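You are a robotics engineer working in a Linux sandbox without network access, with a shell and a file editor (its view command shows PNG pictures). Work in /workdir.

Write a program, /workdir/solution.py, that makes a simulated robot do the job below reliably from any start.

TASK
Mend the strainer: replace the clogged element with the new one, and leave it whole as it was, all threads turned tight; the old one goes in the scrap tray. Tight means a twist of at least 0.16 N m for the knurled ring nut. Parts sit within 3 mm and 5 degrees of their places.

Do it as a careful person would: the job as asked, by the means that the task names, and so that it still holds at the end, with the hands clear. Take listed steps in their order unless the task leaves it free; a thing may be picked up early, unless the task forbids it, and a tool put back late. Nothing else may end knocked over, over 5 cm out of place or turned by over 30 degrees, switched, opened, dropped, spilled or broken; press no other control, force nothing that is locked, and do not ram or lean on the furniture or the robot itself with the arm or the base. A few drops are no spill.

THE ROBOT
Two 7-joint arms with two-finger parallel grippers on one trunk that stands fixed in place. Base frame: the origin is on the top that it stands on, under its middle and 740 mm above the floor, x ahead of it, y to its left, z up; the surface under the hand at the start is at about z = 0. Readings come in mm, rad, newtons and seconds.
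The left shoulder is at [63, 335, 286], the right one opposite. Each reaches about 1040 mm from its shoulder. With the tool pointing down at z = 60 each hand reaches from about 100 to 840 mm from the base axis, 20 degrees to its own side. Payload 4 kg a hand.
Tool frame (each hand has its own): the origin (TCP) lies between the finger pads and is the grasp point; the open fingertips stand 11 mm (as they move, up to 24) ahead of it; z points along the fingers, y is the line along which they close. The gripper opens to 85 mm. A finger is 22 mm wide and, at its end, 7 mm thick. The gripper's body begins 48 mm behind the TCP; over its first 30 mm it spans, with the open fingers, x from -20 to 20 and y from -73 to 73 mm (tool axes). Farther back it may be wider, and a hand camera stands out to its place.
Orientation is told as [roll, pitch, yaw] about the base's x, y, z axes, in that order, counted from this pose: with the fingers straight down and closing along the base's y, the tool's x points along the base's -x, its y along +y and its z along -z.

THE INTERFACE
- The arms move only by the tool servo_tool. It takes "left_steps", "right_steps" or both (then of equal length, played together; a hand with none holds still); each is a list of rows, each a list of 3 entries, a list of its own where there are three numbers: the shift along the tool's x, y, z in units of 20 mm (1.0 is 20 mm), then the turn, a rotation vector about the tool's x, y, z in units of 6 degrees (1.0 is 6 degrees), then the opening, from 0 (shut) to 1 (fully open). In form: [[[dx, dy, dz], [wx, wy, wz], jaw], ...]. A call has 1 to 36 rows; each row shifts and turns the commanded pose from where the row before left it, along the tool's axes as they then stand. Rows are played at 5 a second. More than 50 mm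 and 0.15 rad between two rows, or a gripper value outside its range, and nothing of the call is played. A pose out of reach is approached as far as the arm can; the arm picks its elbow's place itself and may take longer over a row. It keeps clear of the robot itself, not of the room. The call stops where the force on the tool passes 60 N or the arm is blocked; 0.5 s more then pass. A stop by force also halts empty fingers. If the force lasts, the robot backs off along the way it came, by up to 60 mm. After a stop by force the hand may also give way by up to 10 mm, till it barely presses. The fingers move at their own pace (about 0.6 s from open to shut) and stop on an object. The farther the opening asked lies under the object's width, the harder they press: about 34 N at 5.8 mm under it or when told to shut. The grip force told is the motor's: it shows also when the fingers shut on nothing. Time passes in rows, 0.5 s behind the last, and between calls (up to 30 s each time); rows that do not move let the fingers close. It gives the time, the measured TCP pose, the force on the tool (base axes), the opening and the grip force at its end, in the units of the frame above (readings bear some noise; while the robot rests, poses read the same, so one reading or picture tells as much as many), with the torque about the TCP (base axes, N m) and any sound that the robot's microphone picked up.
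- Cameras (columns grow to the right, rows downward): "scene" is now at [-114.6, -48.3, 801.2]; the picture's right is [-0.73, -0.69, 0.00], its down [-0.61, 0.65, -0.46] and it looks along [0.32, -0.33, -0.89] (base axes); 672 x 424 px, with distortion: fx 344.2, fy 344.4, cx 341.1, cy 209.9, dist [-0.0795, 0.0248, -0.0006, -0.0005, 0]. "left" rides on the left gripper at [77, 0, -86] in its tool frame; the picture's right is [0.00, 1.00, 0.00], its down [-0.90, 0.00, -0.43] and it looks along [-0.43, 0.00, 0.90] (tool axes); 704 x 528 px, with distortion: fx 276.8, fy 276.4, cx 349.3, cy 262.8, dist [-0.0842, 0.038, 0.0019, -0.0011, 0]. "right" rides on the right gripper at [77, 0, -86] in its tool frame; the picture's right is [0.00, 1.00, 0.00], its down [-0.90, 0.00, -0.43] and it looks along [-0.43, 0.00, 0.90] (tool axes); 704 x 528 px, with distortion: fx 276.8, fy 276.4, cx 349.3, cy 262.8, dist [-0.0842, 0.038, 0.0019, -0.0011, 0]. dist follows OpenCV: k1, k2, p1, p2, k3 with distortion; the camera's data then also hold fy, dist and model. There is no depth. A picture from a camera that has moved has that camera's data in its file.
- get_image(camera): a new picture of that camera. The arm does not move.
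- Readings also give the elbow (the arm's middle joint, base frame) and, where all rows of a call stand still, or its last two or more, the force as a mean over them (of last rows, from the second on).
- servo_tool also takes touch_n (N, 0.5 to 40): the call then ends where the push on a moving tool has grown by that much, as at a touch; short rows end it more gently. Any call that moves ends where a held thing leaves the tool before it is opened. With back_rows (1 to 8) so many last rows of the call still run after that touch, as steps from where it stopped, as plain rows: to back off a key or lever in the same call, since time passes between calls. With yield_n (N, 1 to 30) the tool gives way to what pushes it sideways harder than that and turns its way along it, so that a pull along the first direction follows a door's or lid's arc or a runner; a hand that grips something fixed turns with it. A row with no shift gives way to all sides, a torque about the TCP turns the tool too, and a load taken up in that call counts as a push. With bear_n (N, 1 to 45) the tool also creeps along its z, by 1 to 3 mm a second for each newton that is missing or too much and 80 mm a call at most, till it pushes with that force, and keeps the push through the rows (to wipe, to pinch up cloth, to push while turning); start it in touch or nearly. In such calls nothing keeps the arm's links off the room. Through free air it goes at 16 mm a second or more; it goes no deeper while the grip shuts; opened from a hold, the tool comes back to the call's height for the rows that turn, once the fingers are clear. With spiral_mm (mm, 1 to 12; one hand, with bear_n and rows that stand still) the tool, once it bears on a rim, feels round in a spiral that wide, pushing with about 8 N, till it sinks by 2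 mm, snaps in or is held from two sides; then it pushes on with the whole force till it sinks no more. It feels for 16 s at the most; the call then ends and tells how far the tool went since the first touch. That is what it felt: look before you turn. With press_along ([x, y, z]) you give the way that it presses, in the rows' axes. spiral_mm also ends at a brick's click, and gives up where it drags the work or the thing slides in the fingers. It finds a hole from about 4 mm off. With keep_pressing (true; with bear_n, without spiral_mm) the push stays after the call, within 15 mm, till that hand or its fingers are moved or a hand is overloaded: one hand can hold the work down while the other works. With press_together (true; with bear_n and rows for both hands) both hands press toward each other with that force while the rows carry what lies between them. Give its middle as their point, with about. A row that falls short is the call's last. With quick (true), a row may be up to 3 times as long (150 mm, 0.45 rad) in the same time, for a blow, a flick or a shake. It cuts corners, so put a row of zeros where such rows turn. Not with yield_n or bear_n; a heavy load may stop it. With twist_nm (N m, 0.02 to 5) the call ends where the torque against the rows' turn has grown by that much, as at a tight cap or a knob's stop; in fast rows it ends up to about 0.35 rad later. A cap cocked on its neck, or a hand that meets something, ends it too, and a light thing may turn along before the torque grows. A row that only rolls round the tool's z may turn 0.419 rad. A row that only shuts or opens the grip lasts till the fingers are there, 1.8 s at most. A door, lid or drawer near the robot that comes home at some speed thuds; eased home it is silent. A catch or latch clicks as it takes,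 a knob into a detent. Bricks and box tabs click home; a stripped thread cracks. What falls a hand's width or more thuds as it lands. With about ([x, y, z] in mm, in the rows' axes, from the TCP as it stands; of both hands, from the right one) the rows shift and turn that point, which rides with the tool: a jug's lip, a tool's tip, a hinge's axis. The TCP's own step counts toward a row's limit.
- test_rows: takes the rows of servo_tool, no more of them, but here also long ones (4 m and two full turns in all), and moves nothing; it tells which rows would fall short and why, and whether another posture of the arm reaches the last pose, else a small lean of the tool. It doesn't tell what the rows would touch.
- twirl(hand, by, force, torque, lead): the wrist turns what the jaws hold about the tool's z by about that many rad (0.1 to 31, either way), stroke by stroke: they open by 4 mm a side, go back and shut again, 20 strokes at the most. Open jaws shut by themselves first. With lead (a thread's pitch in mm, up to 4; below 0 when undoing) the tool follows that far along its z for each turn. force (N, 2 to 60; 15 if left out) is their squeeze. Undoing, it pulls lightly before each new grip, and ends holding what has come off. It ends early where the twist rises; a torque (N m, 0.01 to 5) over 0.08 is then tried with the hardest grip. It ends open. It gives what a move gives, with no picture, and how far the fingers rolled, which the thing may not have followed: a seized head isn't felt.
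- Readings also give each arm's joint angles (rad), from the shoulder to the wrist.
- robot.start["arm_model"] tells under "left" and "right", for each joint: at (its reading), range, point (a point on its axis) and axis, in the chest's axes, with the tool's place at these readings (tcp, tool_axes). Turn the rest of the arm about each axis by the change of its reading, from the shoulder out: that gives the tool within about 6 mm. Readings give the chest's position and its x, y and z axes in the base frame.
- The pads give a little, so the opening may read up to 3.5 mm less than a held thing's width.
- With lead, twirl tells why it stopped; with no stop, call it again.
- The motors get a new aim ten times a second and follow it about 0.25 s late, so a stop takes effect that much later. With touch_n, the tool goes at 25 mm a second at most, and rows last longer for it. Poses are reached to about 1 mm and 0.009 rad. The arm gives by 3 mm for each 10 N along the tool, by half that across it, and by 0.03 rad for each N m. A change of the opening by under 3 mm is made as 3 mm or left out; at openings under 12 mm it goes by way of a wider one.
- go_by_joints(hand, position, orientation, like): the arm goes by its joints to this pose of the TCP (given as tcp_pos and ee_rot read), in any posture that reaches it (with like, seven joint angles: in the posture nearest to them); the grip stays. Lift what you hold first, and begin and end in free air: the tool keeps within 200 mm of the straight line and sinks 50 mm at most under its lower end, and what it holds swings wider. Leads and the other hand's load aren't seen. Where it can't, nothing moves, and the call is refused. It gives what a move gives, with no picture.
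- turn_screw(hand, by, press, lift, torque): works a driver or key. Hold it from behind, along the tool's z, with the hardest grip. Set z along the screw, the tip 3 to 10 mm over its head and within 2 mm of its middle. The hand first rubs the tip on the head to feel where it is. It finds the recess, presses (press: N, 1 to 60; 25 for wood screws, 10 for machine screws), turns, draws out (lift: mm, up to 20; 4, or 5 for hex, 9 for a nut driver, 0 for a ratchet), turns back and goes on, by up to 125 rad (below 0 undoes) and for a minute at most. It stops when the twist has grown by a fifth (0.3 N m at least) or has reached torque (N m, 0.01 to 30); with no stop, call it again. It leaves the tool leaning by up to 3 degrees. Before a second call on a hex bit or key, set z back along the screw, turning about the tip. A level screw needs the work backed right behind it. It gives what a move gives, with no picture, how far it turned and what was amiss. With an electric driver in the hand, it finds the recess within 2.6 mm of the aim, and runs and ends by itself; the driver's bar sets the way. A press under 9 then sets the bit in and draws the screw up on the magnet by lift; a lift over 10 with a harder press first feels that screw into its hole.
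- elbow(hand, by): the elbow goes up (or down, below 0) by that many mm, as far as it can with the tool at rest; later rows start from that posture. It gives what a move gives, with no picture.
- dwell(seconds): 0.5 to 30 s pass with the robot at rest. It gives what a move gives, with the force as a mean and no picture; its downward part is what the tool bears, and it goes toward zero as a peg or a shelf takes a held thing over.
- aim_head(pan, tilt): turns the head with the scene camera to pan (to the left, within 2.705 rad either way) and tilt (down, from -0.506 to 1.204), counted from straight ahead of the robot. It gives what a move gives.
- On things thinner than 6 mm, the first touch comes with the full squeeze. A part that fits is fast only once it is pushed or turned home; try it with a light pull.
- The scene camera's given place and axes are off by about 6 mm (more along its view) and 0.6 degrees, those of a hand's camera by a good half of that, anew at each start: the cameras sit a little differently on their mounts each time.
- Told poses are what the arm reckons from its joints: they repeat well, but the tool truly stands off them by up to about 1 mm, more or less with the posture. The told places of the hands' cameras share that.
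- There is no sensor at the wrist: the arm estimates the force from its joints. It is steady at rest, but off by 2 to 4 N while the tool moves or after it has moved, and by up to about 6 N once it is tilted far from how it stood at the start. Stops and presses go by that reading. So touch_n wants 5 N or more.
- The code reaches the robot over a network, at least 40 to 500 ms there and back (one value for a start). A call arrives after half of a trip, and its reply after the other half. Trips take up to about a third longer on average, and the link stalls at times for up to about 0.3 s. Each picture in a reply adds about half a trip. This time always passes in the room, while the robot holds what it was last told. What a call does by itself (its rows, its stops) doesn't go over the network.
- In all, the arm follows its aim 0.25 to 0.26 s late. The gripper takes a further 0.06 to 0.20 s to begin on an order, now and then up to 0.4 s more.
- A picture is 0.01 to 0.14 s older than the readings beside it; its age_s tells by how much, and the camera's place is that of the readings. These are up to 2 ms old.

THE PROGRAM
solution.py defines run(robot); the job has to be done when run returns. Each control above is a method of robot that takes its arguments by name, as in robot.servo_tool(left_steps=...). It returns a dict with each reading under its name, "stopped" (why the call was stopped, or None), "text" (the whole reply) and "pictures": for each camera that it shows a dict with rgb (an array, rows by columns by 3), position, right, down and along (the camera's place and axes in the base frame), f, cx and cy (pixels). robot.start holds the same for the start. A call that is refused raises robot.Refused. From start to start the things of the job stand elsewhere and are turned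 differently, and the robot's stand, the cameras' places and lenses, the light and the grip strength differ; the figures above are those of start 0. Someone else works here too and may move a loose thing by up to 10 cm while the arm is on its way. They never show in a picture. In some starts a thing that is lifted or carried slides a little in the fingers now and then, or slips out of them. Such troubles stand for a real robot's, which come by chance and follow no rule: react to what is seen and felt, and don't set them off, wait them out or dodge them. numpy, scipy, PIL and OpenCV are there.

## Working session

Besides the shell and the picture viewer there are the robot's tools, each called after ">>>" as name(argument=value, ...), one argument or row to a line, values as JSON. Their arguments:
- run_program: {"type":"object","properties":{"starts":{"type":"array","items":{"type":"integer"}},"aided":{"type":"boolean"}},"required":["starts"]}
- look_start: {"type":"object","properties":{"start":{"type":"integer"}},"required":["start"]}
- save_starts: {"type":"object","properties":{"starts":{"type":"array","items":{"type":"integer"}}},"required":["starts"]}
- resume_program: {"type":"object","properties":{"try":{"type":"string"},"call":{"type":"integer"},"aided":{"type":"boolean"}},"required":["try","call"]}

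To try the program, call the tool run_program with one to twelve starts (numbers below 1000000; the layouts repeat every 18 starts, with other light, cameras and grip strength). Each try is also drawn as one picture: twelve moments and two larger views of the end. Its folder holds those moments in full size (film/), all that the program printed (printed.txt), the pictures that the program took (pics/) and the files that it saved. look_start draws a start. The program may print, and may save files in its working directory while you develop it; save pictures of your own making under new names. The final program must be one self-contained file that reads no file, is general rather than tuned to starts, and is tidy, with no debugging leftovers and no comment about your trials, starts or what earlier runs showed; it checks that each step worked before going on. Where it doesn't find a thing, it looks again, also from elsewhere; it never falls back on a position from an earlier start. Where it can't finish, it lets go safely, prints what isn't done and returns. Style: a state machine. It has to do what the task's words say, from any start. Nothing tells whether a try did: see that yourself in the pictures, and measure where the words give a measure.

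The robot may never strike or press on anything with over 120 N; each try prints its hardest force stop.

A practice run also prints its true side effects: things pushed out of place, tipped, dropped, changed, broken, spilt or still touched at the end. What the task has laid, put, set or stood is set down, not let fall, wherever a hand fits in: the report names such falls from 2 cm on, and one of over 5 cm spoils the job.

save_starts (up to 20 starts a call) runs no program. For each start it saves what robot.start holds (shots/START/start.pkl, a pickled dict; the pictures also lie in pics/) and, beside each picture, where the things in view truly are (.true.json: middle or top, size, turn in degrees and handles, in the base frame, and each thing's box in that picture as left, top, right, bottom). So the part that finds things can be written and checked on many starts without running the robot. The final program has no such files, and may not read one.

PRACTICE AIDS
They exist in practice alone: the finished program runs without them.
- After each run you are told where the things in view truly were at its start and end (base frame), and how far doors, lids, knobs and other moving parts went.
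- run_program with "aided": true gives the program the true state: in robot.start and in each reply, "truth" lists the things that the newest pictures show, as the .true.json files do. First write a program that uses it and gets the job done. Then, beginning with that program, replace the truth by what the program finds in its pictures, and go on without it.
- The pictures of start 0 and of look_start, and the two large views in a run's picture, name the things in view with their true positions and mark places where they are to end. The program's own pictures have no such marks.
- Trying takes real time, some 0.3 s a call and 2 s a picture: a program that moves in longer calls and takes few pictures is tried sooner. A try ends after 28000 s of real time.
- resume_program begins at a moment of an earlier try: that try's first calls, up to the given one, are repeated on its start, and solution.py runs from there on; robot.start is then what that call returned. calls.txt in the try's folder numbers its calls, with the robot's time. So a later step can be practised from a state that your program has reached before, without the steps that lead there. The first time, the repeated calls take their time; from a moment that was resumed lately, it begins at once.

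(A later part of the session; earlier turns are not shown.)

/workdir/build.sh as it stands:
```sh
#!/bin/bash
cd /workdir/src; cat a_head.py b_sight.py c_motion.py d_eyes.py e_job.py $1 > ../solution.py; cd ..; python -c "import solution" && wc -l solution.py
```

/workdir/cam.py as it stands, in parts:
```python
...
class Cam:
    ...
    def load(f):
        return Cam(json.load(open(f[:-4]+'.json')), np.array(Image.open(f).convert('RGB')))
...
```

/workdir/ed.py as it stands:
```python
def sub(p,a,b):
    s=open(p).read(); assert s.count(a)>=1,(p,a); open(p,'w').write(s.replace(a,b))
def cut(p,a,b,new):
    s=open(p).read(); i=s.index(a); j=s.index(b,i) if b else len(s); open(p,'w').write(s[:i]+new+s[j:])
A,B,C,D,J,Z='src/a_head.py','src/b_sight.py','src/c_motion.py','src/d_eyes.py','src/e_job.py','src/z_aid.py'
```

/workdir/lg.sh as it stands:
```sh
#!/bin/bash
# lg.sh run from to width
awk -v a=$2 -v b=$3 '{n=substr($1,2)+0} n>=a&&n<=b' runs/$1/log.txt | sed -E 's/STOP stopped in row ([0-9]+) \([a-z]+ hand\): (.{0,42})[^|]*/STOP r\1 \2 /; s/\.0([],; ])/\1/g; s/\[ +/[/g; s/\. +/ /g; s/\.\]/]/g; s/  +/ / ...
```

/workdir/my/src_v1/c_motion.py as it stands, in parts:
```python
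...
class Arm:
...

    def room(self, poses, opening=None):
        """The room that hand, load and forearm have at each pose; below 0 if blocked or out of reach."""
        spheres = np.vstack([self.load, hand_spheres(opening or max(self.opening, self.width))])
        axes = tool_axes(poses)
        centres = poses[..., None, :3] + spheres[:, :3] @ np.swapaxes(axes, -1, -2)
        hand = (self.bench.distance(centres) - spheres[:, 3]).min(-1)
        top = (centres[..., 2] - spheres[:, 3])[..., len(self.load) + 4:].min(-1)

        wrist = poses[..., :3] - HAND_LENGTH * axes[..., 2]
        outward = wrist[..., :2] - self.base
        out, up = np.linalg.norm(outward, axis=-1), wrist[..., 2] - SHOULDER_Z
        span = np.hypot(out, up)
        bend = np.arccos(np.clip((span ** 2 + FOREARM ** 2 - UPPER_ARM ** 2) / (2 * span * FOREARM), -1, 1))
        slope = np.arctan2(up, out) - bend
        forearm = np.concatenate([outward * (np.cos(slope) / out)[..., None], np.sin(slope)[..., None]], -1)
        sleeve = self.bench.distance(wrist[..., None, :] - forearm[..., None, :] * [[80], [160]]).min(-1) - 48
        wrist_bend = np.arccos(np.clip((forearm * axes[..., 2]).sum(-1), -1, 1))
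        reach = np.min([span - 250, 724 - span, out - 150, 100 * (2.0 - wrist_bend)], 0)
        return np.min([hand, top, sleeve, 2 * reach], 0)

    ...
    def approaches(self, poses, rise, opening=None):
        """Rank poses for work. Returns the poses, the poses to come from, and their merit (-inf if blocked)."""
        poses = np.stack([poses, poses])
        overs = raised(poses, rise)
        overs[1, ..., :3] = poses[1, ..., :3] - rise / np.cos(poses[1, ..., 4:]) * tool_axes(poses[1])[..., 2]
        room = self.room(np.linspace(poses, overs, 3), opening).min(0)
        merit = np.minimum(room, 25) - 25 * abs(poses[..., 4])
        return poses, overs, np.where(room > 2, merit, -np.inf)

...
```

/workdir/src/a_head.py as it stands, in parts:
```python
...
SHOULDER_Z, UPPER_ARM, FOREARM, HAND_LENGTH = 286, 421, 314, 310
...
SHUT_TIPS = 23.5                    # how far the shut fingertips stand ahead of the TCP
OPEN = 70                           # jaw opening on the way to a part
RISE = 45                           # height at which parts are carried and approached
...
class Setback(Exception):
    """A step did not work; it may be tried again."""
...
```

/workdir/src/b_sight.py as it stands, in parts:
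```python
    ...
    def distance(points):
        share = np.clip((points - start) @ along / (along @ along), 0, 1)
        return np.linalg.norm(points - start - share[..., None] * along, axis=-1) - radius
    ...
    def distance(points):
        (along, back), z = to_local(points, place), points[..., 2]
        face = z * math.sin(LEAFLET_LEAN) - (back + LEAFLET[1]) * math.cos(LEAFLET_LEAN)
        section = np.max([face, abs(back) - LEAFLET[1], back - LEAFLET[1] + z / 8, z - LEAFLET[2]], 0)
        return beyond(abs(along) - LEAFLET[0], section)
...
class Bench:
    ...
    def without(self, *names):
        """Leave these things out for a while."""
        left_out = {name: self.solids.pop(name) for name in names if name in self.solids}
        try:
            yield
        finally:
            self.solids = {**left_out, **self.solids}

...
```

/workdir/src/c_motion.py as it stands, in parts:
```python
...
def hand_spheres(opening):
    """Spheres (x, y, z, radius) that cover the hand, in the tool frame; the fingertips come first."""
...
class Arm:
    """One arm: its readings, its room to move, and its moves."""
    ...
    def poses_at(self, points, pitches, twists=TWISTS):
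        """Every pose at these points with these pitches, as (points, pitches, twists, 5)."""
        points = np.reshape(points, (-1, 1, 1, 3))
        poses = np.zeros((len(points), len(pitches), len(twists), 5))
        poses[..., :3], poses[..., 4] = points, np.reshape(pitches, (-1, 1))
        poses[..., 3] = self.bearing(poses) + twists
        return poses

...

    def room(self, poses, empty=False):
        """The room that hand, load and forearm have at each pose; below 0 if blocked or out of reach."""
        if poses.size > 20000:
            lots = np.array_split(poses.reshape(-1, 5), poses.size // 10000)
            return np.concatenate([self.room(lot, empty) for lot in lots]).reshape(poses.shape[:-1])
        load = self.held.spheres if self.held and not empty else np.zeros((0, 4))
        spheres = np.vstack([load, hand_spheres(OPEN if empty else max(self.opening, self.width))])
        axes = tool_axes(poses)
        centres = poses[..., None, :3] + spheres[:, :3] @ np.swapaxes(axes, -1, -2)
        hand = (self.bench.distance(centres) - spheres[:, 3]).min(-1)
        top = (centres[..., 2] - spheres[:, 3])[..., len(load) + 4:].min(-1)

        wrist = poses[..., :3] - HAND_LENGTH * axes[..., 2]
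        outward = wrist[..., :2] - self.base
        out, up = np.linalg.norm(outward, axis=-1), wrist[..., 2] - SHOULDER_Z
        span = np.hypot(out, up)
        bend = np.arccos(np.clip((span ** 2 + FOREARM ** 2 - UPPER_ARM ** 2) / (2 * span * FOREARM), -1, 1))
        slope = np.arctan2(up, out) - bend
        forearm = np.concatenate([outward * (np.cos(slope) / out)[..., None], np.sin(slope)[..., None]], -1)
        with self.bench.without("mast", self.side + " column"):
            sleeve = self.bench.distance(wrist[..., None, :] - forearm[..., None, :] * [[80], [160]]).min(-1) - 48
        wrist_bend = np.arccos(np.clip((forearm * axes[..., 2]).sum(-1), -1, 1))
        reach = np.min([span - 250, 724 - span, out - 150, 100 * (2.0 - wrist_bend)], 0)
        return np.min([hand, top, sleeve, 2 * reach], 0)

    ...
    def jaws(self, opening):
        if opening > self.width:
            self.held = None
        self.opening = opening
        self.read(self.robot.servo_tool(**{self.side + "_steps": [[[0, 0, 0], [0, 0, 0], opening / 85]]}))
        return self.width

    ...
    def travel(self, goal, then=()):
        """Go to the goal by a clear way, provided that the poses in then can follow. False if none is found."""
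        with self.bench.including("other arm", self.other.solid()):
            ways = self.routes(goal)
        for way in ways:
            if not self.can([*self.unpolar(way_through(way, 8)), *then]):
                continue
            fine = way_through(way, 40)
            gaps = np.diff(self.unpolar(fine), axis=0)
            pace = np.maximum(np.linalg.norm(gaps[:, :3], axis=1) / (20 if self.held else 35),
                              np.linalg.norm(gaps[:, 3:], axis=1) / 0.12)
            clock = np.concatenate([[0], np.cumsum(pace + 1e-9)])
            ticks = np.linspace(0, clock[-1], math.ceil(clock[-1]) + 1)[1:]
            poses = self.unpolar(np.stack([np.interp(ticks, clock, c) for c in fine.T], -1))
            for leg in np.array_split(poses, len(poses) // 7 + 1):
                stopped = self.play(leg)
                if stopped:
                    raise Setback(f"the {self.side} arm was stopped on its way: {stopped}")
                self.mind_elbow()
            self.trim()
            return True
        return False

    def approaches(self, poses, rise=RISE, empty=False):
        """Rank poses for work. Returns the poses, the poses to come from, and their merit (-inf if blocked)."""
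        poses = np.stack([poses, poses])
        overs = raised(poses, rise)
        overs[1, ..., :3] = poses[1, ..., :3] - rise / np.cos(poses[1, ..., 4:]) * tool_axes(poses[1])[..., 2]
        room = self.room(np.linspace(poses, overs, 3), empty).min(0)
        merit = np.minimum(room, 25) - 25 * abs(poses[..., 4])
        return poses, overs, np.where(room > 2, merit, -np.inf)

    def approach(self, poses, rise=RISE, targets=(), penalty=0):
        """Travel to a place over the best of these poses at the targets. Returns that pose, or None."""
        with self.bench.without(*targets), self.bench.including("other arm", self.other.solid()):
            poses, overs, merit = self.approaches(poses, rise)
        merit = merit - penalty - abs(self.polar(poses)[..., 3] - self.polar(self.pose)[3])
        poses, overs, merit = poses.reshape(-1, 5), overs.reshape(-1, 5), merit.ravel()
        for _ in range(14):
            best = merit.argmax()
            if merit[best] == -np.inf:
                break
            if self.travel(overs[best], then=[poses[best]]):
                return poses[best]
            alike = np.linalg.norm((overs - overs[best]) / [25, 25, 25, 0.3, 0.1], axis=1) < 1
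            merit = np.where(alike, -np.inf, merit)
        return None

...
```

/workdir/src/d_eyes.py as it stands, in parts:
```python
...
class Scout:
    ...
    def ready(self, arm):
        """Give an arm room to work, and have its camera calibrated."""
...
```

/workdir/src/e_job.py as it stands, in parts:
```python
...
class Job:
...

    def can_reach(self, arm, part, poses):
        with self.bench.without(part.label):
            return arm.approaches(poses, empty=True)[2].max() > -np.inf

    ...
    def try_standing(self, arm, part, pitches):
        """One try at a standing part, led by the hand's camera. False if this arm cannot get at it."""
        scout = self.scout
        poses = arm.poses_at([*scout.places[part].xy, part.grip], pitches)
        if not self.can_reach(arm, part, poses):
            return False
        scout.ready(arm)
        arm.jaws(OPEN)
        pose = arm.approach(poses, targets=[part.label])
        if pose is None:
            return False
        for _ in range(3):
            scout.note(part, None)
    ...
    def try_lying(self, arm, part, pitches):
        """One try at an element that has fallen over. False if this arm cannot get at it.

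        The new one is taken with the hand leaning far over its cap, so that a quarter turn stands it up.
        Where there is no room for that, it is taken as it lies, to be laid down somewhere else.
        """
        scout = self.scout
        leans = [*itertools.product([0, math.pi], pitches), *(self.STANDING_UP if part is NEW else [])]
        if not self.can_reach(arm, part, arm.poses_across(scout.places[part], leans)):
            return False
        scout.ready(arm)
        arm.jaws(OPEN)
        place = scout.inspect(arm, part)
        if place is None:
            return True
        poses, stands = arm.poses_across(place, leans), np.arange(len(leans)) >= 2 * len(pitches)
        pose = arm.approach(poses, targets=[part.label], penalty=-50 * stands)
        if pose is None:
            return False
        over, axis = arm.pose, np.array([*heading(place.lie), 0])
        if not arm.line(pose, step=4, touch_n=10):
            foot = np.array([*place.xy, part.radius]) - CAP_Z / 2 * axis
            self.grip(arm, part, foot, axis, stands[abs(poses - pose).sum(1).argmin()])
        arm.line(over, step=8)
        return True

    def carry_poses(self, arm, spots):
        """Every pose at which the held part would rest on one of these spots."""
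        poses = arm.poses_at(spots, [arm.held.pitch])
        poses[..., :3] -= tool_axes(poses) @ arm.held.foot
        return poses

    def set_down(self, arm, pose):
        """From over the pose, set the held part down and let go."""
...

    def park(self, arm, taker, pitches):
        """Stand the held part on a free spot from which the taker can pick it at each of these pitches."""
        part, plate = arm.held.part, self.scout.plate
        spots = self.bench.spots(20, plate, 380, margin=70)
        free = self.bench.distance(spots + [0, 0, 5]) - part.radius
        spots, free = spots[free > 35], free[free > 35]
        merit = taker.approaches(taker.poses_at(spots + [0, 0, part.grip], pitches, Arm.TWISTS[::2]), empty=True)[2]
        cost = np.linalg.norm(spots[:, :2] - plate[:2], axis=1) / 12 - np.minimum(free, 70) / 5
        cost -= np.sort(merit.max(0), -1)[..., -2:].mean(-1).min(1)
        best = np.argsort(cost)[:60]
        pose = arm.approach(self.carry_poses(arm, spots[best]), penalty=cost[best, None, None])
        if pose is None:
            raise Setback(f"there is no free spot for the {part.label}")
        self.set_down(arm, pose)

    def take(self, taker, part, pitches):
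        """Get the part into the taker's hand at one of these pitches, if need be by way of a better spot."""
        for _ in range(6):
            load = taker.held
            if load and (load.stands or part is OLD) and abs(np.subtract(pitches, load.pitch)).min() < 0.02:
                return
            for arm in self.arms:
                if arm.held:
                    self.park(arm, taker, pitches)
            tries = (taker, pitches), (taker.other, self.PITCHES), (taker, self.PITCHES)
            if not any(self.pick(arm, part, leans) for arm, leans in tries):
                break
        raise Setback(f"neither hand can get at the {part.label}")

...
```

```bash
cd /workdir && ./lg.sh 027_start1 198 350 250 | cut -c1-200 | awk '/test /{n++; if(n%4!=1) next} {print}' | sed 's/left hand would fall short: //; s/| new.*//' | head -90
```

```text
#198 [315] pic left | 
#198 [315] SEE see_part new element True [0.23, 0.23, 0.97] [168.8 -19.9] err [-3.2 0.1] lie 1.1856904823450385
#199 [315] test row 15, 16, 17, 18, 19, 20, 21, 22, 23, 24, 25, 26, 27, 28, 29, 30, 31, 32, 33 (row 15: the arm would meet the robot's body; short by 4 mm and 0.07 rad; ano
#203 [315] test row 16, 17, 18, 19, 20, 21, 22, 23, 24, 25, 26, 27, 28, 29, 30, 31, 32, 33, 34 (row 16: the arm would meet the robot's body; short by 5 mm and 0.105 rad; an
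#208 [318] L as-74 4 [171.8, 2, 123.1] [0.003, -0.009, 1.506] F [1.3, -0.2, 1] Tz 0.01 w 70.6 g 0.1 q3 0.639 | 
#209 [319] L as-66 3 [168.7, -19.7, 74] [0.002, -0.004, 1.182] F [0.1, 2.2, -0.1] Tz -0.08 w 70.6 g 0.1 q3 0.468 | 
#210 [322] L as-63 12 {'touch_n': 10} [168.7, -19.9, 29.7] [0.003, 0, 1.183] F [1, -0.7, 0.4] Tz -0.07 w 70.6 g 0 q3 0.38 | 
#211 [323] L as-62 1 [168.8, -19.9, 29.8] [0.003, 0.001, 1.185] F [0.7, -0.6, 0.6] Tz -0.08 w 29.6 g 29.2 q3 0.38 
#212 [325] L as-67 6 [168.4, -19.3, 74.8] [0.004, 0, 1.183] F [-0.1, 1.1, -0.9] Tz -0.11 w 29.6 g 29.7 q3 0.466 
#214 [326] L as-70 2 [186.9, -30.2, 74.3] [0.003, -0.002, 1.194] F [0.1, -0.5, -1.3] Tz -0.11 w 29.6 g 29.7 q3 0.473 
#215 [331] L as-67 22 {'touch_n': 6} [186.3, -31.1, 29.7] [0.002, 0, 1.194] F [-0.4, 1.1, 2.9] Tz -0.08 w 29.6 g 29.6 q3 0.398 STOP r20 the force on the tool changed by as much a 
#216 [332] L as-67 4 {'touch_n': 6} [186.4, -31.1, 29.7] [0.002, 0, 1.194] F [-0.6, 1.1, 2.3] Tz -0.1 w 29.6 g 29.5 q3 0.4 STOP r3 the force on the tool changed by as much a | 
#217 [333] L as-67 1 [186.4, -31.1, 29.6] [0.002, 0, 1.194] F [-0.7, 0.9, 2.1] Tz -0.1 w 53.8 g 0.1 q3 0.4 
#218 [335] L as-74 5 [186.2, -31.2, 75.6] [0.002, 0, 1.194] F [0.3, -0.6, 1.8] Tz -0.17 w 53.8 g 0 q3 0.499 | 
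#219 [336] L as-74 1 [186.2, -31.3, 75.7] [0.002, 0, 1.194] F [0.4, -0.6, 1.9] Tz -0.16 w 69.8 g 0.2 q3 0.499 | 
#221 [337] L as-74 1 [188.1, -26.1, 89.9] [0.002, 0.002, 1.192] F [0.3, -0.5, 0.3] Tz -0.04 w 69.8 g 0 q3 0.527 | 
#222 [337] pic left | 
#222 [337] SEE see_part new element True [0.26, 0.25, 1] [183.7 -30.5] err [-4.3 0.5] lie 1.2258608545140417
#223 [338] L as-74 1 [188.1, -26, 90.3] [0.002, 0, 1.194] F [0.6, -0.3, 0.3] Tz -0.04 w 69.8 g 0 q3 0.527 | 
#225 [340] L as-55 4 [243.8, 29.8, 190.7] [-0.004, 0.003, 1.159] F [0.6, -0.5, -0.7] Tz -0.1 w 69.8 g 0 q3 0.672 | 
#226 [340] pic left | 
#226 [340] SEE see_part new element True [0.19, 0.19, 0.99] [183.8 -30.7] err [-4.2 0.3] lie 1.2463783257952923
#227 [340] test row 23, 24, 25, 26, 27, 28, 29, 30, 31, 32, 33 (row 23: joint 6, 7 at its end (1 is at the shoulder); short by 3 mm and 0.07 rad; another posture of the arm
#231 [340] test row 10, 11, 12, 13, 14, 15, 16, 17, 18, 19, 20, 21, 22, 23, 24, 25, 26, 27, 28, 29, 30, 31, 32, 33, 34 (row 10: the arm would meet the robot's body; short b
#235 [340] test row 28, 29, 30, 31, 32, 33 (row 28: joint 6, 7 at its end (1 is at the shoulder); short by 7 mm and 0.052 rad; another posture of the arm reaches the last p
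#240 [344] L as-77 5 [182.9, -29.9, 74.6] [-0.002, -0.004, 1.246] F [-0.8, -0.4, 0.8] Tz -0.09 w 69.8 g 0 q3 0.518 | 
#241 [347] L as-74 12 {'touch_n': 10} [183.5, -30.9, 29.6] [0, -0.002, 1.246] F [-0.4, -0.8, 2.4] Tz -0.32 w 69.8 g 0 q3 0.435 | 
#242 [348] L as-74 1 [183.5, -30.8, 29.6] [0, -0.002, 1.246] F [-0.4, -0.7, 2.7] Tz -0.33 w 29.6 g 29.9 q3 0.435 
#243 [350] L as-76 6 [183.5, -30.9, 75.1] [0, -0.002, 1.246] F [0.6, -1, 1.6] Tz -0.13 w 29.6 g 30 q3 0.513 
#245 [351] L as-74 1 [186.7, -30.9, 74.6] [0, -0.004, 1.195] F [0, 0.3, 1.8] Tz -0.13 w 29.6 g 29.8 q3 0.499 
#246 [356] L as-71 22 {'touch_n': 6} [186.3, -30.5, 29.7] [0, -0.002, 1.195] F [-0.5, 1.6, 0.9] Tz -0.12 w 29.6 g 29.5 q3 0.421 STOP r21 the force on the tool changed by as much a 
#247 [357] L as-72 4 {'touch_n': 6} [186.4, -30.6, 29.7] [0, -0.002, 1.195] F [-0.6, 1.5, 0.6] Tz -0.14 w 29.6 g 29.9 q3 0.422 STOP r3 the force on the tool changed by as much a | 
#248 [358] L as-72 1 [186.3, -30.6, 29.6] [0, -0.002, 1.195] F [-0.7, 1.4, 0] Tz -0.15 w 53.8 g 0 q3 0.422 | 
#249 [360] L as-78 5 [185.9, -31.4, 75.9] [-0.002, -0.002, 1.195] F [0.4, -0.3, 0] Tz -0.22 w 53.8 g 0 q3 0.525 | 
#250 [361] L as-78 1 [186.1, -31.2, 74.6] [-0.002, -0.002, 1.195] F [0.4, -1.2, 0] Tz -0.23 w 69.8 g 0 q3 0.524 | 
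#252 [362] L as-78 1 [187.8, -25.6, 90] [-0.002, 0, 1.196] F [-0.3, -1.1, -0.5] Tz -0.12 w 69.8 g 0.1 q3 0.553 | 
#253 [362] pic left | 
#253 [362] SEE see_part new element True [0.25, 0.25, 1] [184.6 -30 ] err [-4.4 -0 ] lie 1.2258608545140417
#254 [363] L as-78 1 [187.8, -25.8, 89.6] [-0.002, -0.002, 1.196] F [-0.2, -1.3, -0.6] Tz -0.13 w 69.8 g 0.1 q3 0.553 | 
#256 [365] L as-59 4 [244.8, 29.6, 190.1] [0, -0.002, 1.159] F [-1.6, -0.2, 0.2] Tz -0.13 w 69.8 g 0.1 q3 0.7 | 
#257 [365] pic left | 
#257 [365] SEE see_part new element True [0.21, 0.21, 0.99] [187.3 -30.5] err [-1.7 -0.5] lie 1.1745671763109151
#258 [365] test row 22, 23, 24, 25, 28, 29, 30, 31, 32, 33 (row 22: the arm would meet the robot's body; short by 11 mm and 0.035 rad; another posture of the arm reaches th
#262 [365] test row 22, 23, 24, 25, 26, 27, 28, 29, 30, 31, 32, 33, 34 (row 22: the arm would meet the robot's body; short by 11 mm and 0.035 rad; another posture of the ar
#266 [365] test row 29, 30, 31, 32, 33 (row 29: joint 6, 7 at its end (1 is at the shoulder); short by 17 mm and 0.122 rad; another posture of the arm reaches the last pose
#270 [365] test row 30, 31, 32, 33, 34 (row 30: joint 6, 7 at its end (1 is at the shoulder); short by 8 mm and 0.052 rad; another posture of the arm reaches the last pose)
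#275 [369] L as-3 5 [218.3, -0.2, 123] [0, 0.58, 1.162] F [-0.2, 2.5, 1.9] Tz 0.02 w 69.8 g 0.1 q3 0.068 | 
#276 [370] L as29 4 [191.6, -19.9, 68] [0.011, 1.054, 1.187] F [-1.3, 1.3, 2] Tz 0.05 w 69.8 g 0 q3 -0.084 | 
#277 [373] L as26 12 {'touch_n': 10} [191.3, -20.6, 23.7] [0.007, 1.051, 1.18] F [-1.7, 2, 1] Tz 0.06 w 69.8 g 0.1 q3 -0.063 | 
#278 [374] L as26 1 [191.4, -20.6, 23.9] [0.007, 1.049, 1.179] F [-1.5, 2, 1.4] Tz 0.05 w 30 g 29.7 q3 -0.063 
#279 [376] L as30 6 [191.4, -20.3, 69.1] [0.006, 1.049, 1.178] F [-0.1, 1.2, 0.8] Tz -0.15 w 30 g 30.1 q3 -0.093 
#281 [379] L as-7 6 [149.7, -80.9, 97.2] [0.002, 0.41, 1.047] F [-1, 0.6, 0.6] Tz -0.01 w 30 g 30.3 q3 0.084 
#282 [381] L as-90 5 [79.4, -121.2, 84.8] [-0.002, -0.018, 0.881] F [-0.4, -1.3, -0.4] Tz -0.06 w 30 g 29.7 q3 0.569 
#283 [383] L as-51 5 [50, -145.9, 76.2] [0, -0.207, 0.826] F [0.1, 1, -0.8] Tz -0.05 w 30 g 29.9 q3 0.325 
#283 [383] !!!!! Setback('the left arm was stopped on its way: it fell short')
#283 [383] ----- cpu 8.5
#283 [383] ===== FIT_NEW
#284 [383] pic scene 
#284 [383] SEE see_part dome True [0.68] [329.9 -265.8] err [1.9 -0.8] lie None
#284 [383] SEE see_part clogged element False [0.47, 0.74] 
#285 [383] test row 34 (row 34: the arm would meet the robot's body; short by 45 mm and 0 rad; another posture of the arm reaches the last pose)
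#289 [383] test row 4, 5, 6, 7, 8, 9, 10, 11, 12, 13, 14, 15, 16, 17, 18, 19, 20, 21, 22, 23, 24, 25, 26, 27, 28, 29, 30, 31, 32, 33, 34 (row 4: the arm would meet the robo
#293 [383] test row 10, 11, 12, 15, 16, 17, 34 (row 10: the arm would meet the robot's body; short by 3 mm and 0.017 rad; another posture of the arm reaches the last pose)
#297 [383] test row 34 (row 34: the arm would meet the robot's body; short by 45 mm and 0 rad; another posture of the arm reaches the last pose)
#301 [383] test row 4, 5, 6, 7, 8, 9, 10, 11, 12, 13, 14, 15, 16, 17, 18, 19, 20, 21, 22, 23, 24, 25, 26, 27, 28, 29, 30, 31, 32, 33, 34 (row 4: the arm would meet the robo
#305 [383] test row 18, 19, 20, 21, 22, 23, 24, 25, 26, 27, 28, 29, 30, 31, 32, 33, 34 (row 18: the arm would meet the robot's body; short by 4 mm and 0.017 rad; another po
#309 [383] test row 4, 5, 6, 7, 8, 9, 10, 11, 12, 13, 14, 15, 16, 17, 18, 19, 20, 21, 22, 23, 24, 25, 26, 27, 28, 29, 30, 31, 32, 33, 34 (row 4: the arm would meet the robo
#313 [383] test row 34 (row 34: the arm would meet the robot's body; short by 45 mm and 0 rad; another posture of the arm reaches the last pose)
#317 [383] test row 34 (row 34: the arm would meet the robot's body; short by 45 mm and 0 rad; another posture of the arm reaches the last pose)
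#321 [383] test row 4, 5, 6, 7, 8, 9, 10, 11, 12, 13, 14, 15, 16, 17, 18, 19, 20, 21, 22, 23, 24, 25, 26, 27, 28, 29, 30, 31, 32, 33, 34 (row 4: the arm would meet the robo
#325 [383] test row 10, 11, 12, 13, 14, 15, 16, 17, 34 (row 10: the arm would meet the robot's body; short by 3 mm and 0.035 rad; another posture of the arm reaches the las
#329 [383] test row 4, 5, 6, 7, 8, 9, 10, 11, 12, 13, 14, 15, 16, 17, 18, 19, 20, 21, 22, 23, 24, 25, 26, 27, 28, 29, 30, 31, 32, 33, 34 (row 4: the arm would meet the robo
#333 [383] test row 34 (row 34: the arm would meet the robot's body; short by 45 mm and 0 rad; another posture of the arm reaches the last pose)
#338 [389] L as-117 7 [124.2, -89.1, 80.7] [0.005, -0.375, 1.648] F [-1.1, -0.6, -1.8] Tz -0.09 w 30 g 29.9 q3 0.688 
#339 [391] L as-161 6 [174.4, -32.1, 80.5] [0.004, -0.523, 2.348] F [-0.8, 1.8, -0.3] Tz -0.16 w 30 g 29.8 q3 0.899 
#340 [392] SEE elbow left [48, -21, 518.1] -> [95, 6, 552.8] [174.1, -32.4, 80.4] [0.003, -0.522, 2.342] None
#341 [396] L as-158 22 {'touch_n': 6} [174.6, -31.8, 38.7] [0.003, -0.524, 2.344] F [-0.4, 2.8, 1.2] Tz -0.07 w 30 g 29.5 q3 0.833 STOP r19 the force on the tool changed by as much a 
#342 [398] L as-158 6 {'touch_n': 6} [174.6, -31.9, 38.7] [0.004, -0.522, 2.344] F [-0.2, 2.4, 1] Tz -0.06 w 30 g 29.8 q3 0.833 STOP r3 the force on the tool changed by as much a | 
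#343 [399] L as-158 1 [173.6, -31.7, 38.7] [0.004, -0.522, 2.344] F [-0.5, 2.1, 0.4] Tz -0.03 w 54.2 g 0.1 q3 0.833 
#344 [400] L as-156 5 [174.4, -32.1, 81] [0.004, -0.52, 2.344] F [0.8, 1.7, -2.2] Tz 0.01 w 54.2 g 0.1 q3 0.867 | 
#345 [402] L as-155 1 [174.3, -32.4, 81.3] [0.004, -0.522, 2.344] F [0.5, 1.1, -2.4] Tz -0.03 w 70.6 g 0.1 q3 0.867 | 
#347 [404] L as-152 6 [177.3, -45.7, 133.9] [0.005, -0.321, 1.689] F [-1.1, 0.3, -0.8] Tz -0.28 w 70.6 g 0.1 q3 0.942 | 
#348 [406] SEE elbow left [-17.1, 39, 580] -> [51.1, 67.8, 615] [177.7, -45.9, 133.6] [0.002, -0.319, 1.691] None
#349 [407] L as-97 6 [178.7, -43.6, 119.8] [0.007, -0.042, 1.665] F [0.7, -0.8, 0.7] Tz -0.07 w 70.6 g 0.1 q3 0.695 | 
#350 [409] L as-160 6 [167.8, -26, 90] [0.005, -0.002, 2.348] F [-0.2, 0.6, 0.1] Tz -0.15 w 70.6 g 0.1 q3 1.007 | 
```

```bash
cd /workdir && python - <<'E'
from ed import *
# (a) spread the tries
sub(C,'''            alike = np.linalg.norm((overs - overs[best]) / [25, 25, 25, 0.3, 0.1], axis=1) < 1
            merit = np.where(alike, -np.inf, merit)
''','''            unlike = np.linalg.norm((overs - overs[best]) / [25, 25, 25, 0.3, 0.1], axis=1)
            merit = np.where(unlike < 1, -np.inf, merit - 12 * np.exp(-unlike / 4))
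''')
# (b) pace
sub(C,"np.linalg.norm(gaps[:, 3:], axis=1) / 0.12)\n            clock","np.linalg.norm(gaps[:, 3:] * [1, 3], axis=1) / 0.12)\n            clock")
# (c) elbow, (d) opening
sub(C,'''    def room(self, poses, empty=False):
        """The room that hand, load and forearm have at each pose; below 0 if blocked or out of reach."""''','''    def room(self, poses, opening=None):
        """The room that the arm has at each pose; below 0 if blocked or out of reach.

        It is reckoned for the hand as it is, or for an empty hand with the given opening.
        """''')
sub(C,"self.room(lot, empty)","self.room(lot, opening)")
sub(C,"if self.held and not empty else","if self.held and not opening else")
sub(C,"hand_spheres(OPEN if empty else max(self.opening, self.width))","hand_spheres(opening or max(self.opening, self.width))")
sub(C,'''        wrist_bend = ''','''        elbow = self.bench.solids["wall"](wrist - FOREARM * forearm) - 55 - 250 * abs(poses[..., 4])
        wrist_bend = ''')
sub(C,"np.min([hand, top, sleeve, 2 * reach], 0)","np.min([hand, top, sleeve, elbow, 2 * reach], 0)")
sub(C,"def approaches(self, poses, rise=RISE, empty=False):","def approaches(self, poses, rise=RISE, opening=None):")
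sub(C,"np.linspace(poses, overs, 3), empty)","np.linspace(poses, overs, 3), opening)")
sub(J,'''    def can_reach(self, arm, part, poses):
        with self.bench.without(part.label):
            return arm.approaches(poses, empty=True)[2].max() > -np.inf''','''    def can_reach(self, arm, part, poses, opening):
        with self.bench.without(part.label):
            return arm.approaches(poses, opening=opening)[2].max() > -np.inf''')
sub(J,"self.can_reach(arm, part, poses):","self.can_reach(arm, part, poses, OPEN):")
sub(J,'''leans)):
            return False
        scout.ready(arm)
        arm.jaws(OPEN)
''','''leans), NARROW):
            return False
        scout.ready(arm)
        arm.jaws(NARROW)
''')
sub(J,"empty=True","opening=OPEN")
sub(A,"OPEN = 70                           # jaw opening on the way to a part","OPEN, NARROW = 70, 46               # jaw openings on the way to a standing part, and to a lying one")
sub(J,"if load and (load.stands","if load and load.part is part and (load.stands")
cut(J,'''    def park(self''','''    def take(self''','''    def park(self, arm, taker, pitches):
        """Set the held part on a free spot from which the taker can pick it at each of these pitches.

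        A load that calls for a far leaning hand goes well away from the trunk, and in line with the arm.
        """
        part, plate = arm.held.part, self.scout.plate
        lean = max(abs(arm.held.pitch) - 0.4, 0) if arm.held.stands else 0.6
        spots = self.bench.spots(20, plate, 380, margin=70)
        free = self.bench.distance(spots + [0, 0, 5]) - part.radius
        spots, free = spots[free > 35], free[free > 35]
        grips = taker.poses_at(spots + [0, 0, part.grip], pitches, Arm.TWISTS[::2])
        merit = np.sort(taker.approaches(grips, opening=OPEN)[2].max(0), -1)[..., -2:].mean(-1).min(1)
        merit += np.minimum(free, 70) / 5 - np.linalg.norm(spots[:, :2] - plate[:2], axis=1) / 12
        merit += lean * np.minimum(np.linalg.norm(spots, axis=1), 400) / 4
        best = np.argsort(-merit)[:90]
        askew = 40 * lean * abs(np.sin(Arm.TWISTS))
        pose = arm.approach(self.carry_poses(arm, spots[best]), penalty=askew - merit[best, None, None])
        if pose is None:
            raise Setback(f"there is no free spot for the {part.label}")
        self.set_down(arm, pose)

''')
E
./build.sh z_lay.py; grep -n "empty" src/*.py | head; python t_route.py | cut -c1-150
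```

```text
1500 solution.py
src/c_motion.py:107:        It is reckoned for the hand as it is, or for an empty hand with the given opening.
0 goal [ 759.4 -478.8   97.     1.7    0.2] 150 ['86/31 z116', '38/13 z224', '43/31 z111', '53/31 z112'] 1.0s
1 goal [ 851.  -236.6   97.     3.3    0.3] 49 ['31/21 z205', '31/26 z110', '29/26 z110', '34/24 z113'] 1.2s
2 goal [ 814.8 -303.    97.     3.2    0.2] 68 ['37/26 z114', '31/21 z113', '41/26 z118', '37/26 z111'] 1.1s
3 goal [ 853.1 -349.7   97.     0.2   -0.3] 69 ['37/32 z112', '46/25 z110', '20/19 z144', '31/26 z186'] 0.9s
4 goal [ 797.  -389.6   97.     3.3    0.2] 124 ['67/25 z110', '27/24 z125', '58/32 z124', '27/18 z182'] 1.1s
5 goal [ 843.9 -293.4   97.     3.7    0.3] 139 ['33/26 z123', '31/25 z117', '49/19 z97', '35/21 z167'] 1.8s
6 goal [ 670.4 -387.3   97.     0.2    0. ] 119 ['36/26 z123', '31/28 z126', '42/31 z115', '34/27 z122'] 1.0s
7 goal [ 808.7 -402.    97.     3.     0.2] 73 ['33/31 z115', '32/29 z122', '22/22 z118', '31/28 z121'] 0.7s
8 goal [ 756.8 -265.1   97.     1.5    0. ] 76 ['26/24 z179', '25/23 z262', '28/27 z195', '26/24 z135'] 1.6s
9 goal [ 851.5 -387.2   97.     0.4   -0.3] 47 ['22/22 z124', '30/24 z115', '10/10 z199', '21/18 z97'] 1.9s
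10 goal [ 698.7 -231.4   97.     1.8    0. ] 62 ['31/25 z123', '35/20 z198', '31/25 z122', '33/18 z213'] 1.4s
11 goal [ 694.7 -256.4   97.     1.8    0. ] 69 ['30/30 z113', '36/29 z112', '36/18 z187', '32/32 z115'] 1.1s
12 goal [ 847.7 -443.2   97.     3.2    0.3] 36 ['32/28 z115', '30/29 z123', '32/24 z111', '31/26 z113'] 1.1s
13 goal [ 809.2 -363.6   97.     0.2   -0.2] 73 ['32/30 z114', '38/29 z118', '34/25 z127', '33/27 z121'] 1.1s
14 goal [ 787.3 -249.3   97.     2.8    0.2] 104 ['61/25 z110', '59/30 z113', '70/31 z115', '46/30 z111'] 0.5s
15 goal [ 779.7 -225.4   97.     3.3    0.2] 61 ['36/32 z115', '33/27 z122', '28/27 z138', '30/22 z157'] 1.1s
16 goal [ 793.7 -409.4   97.     3.3    0.2] 32 ['32/27 z116', '32/31 z113', '20/20 z152', '24/13 z175'] 1.5s
17 goal [ 613.6 -415.8   97.     1.5    0. ] 39 ['28/28 z240', '25/23 z281', '25/25 z297', '13/13 z167'] 1.8s
```

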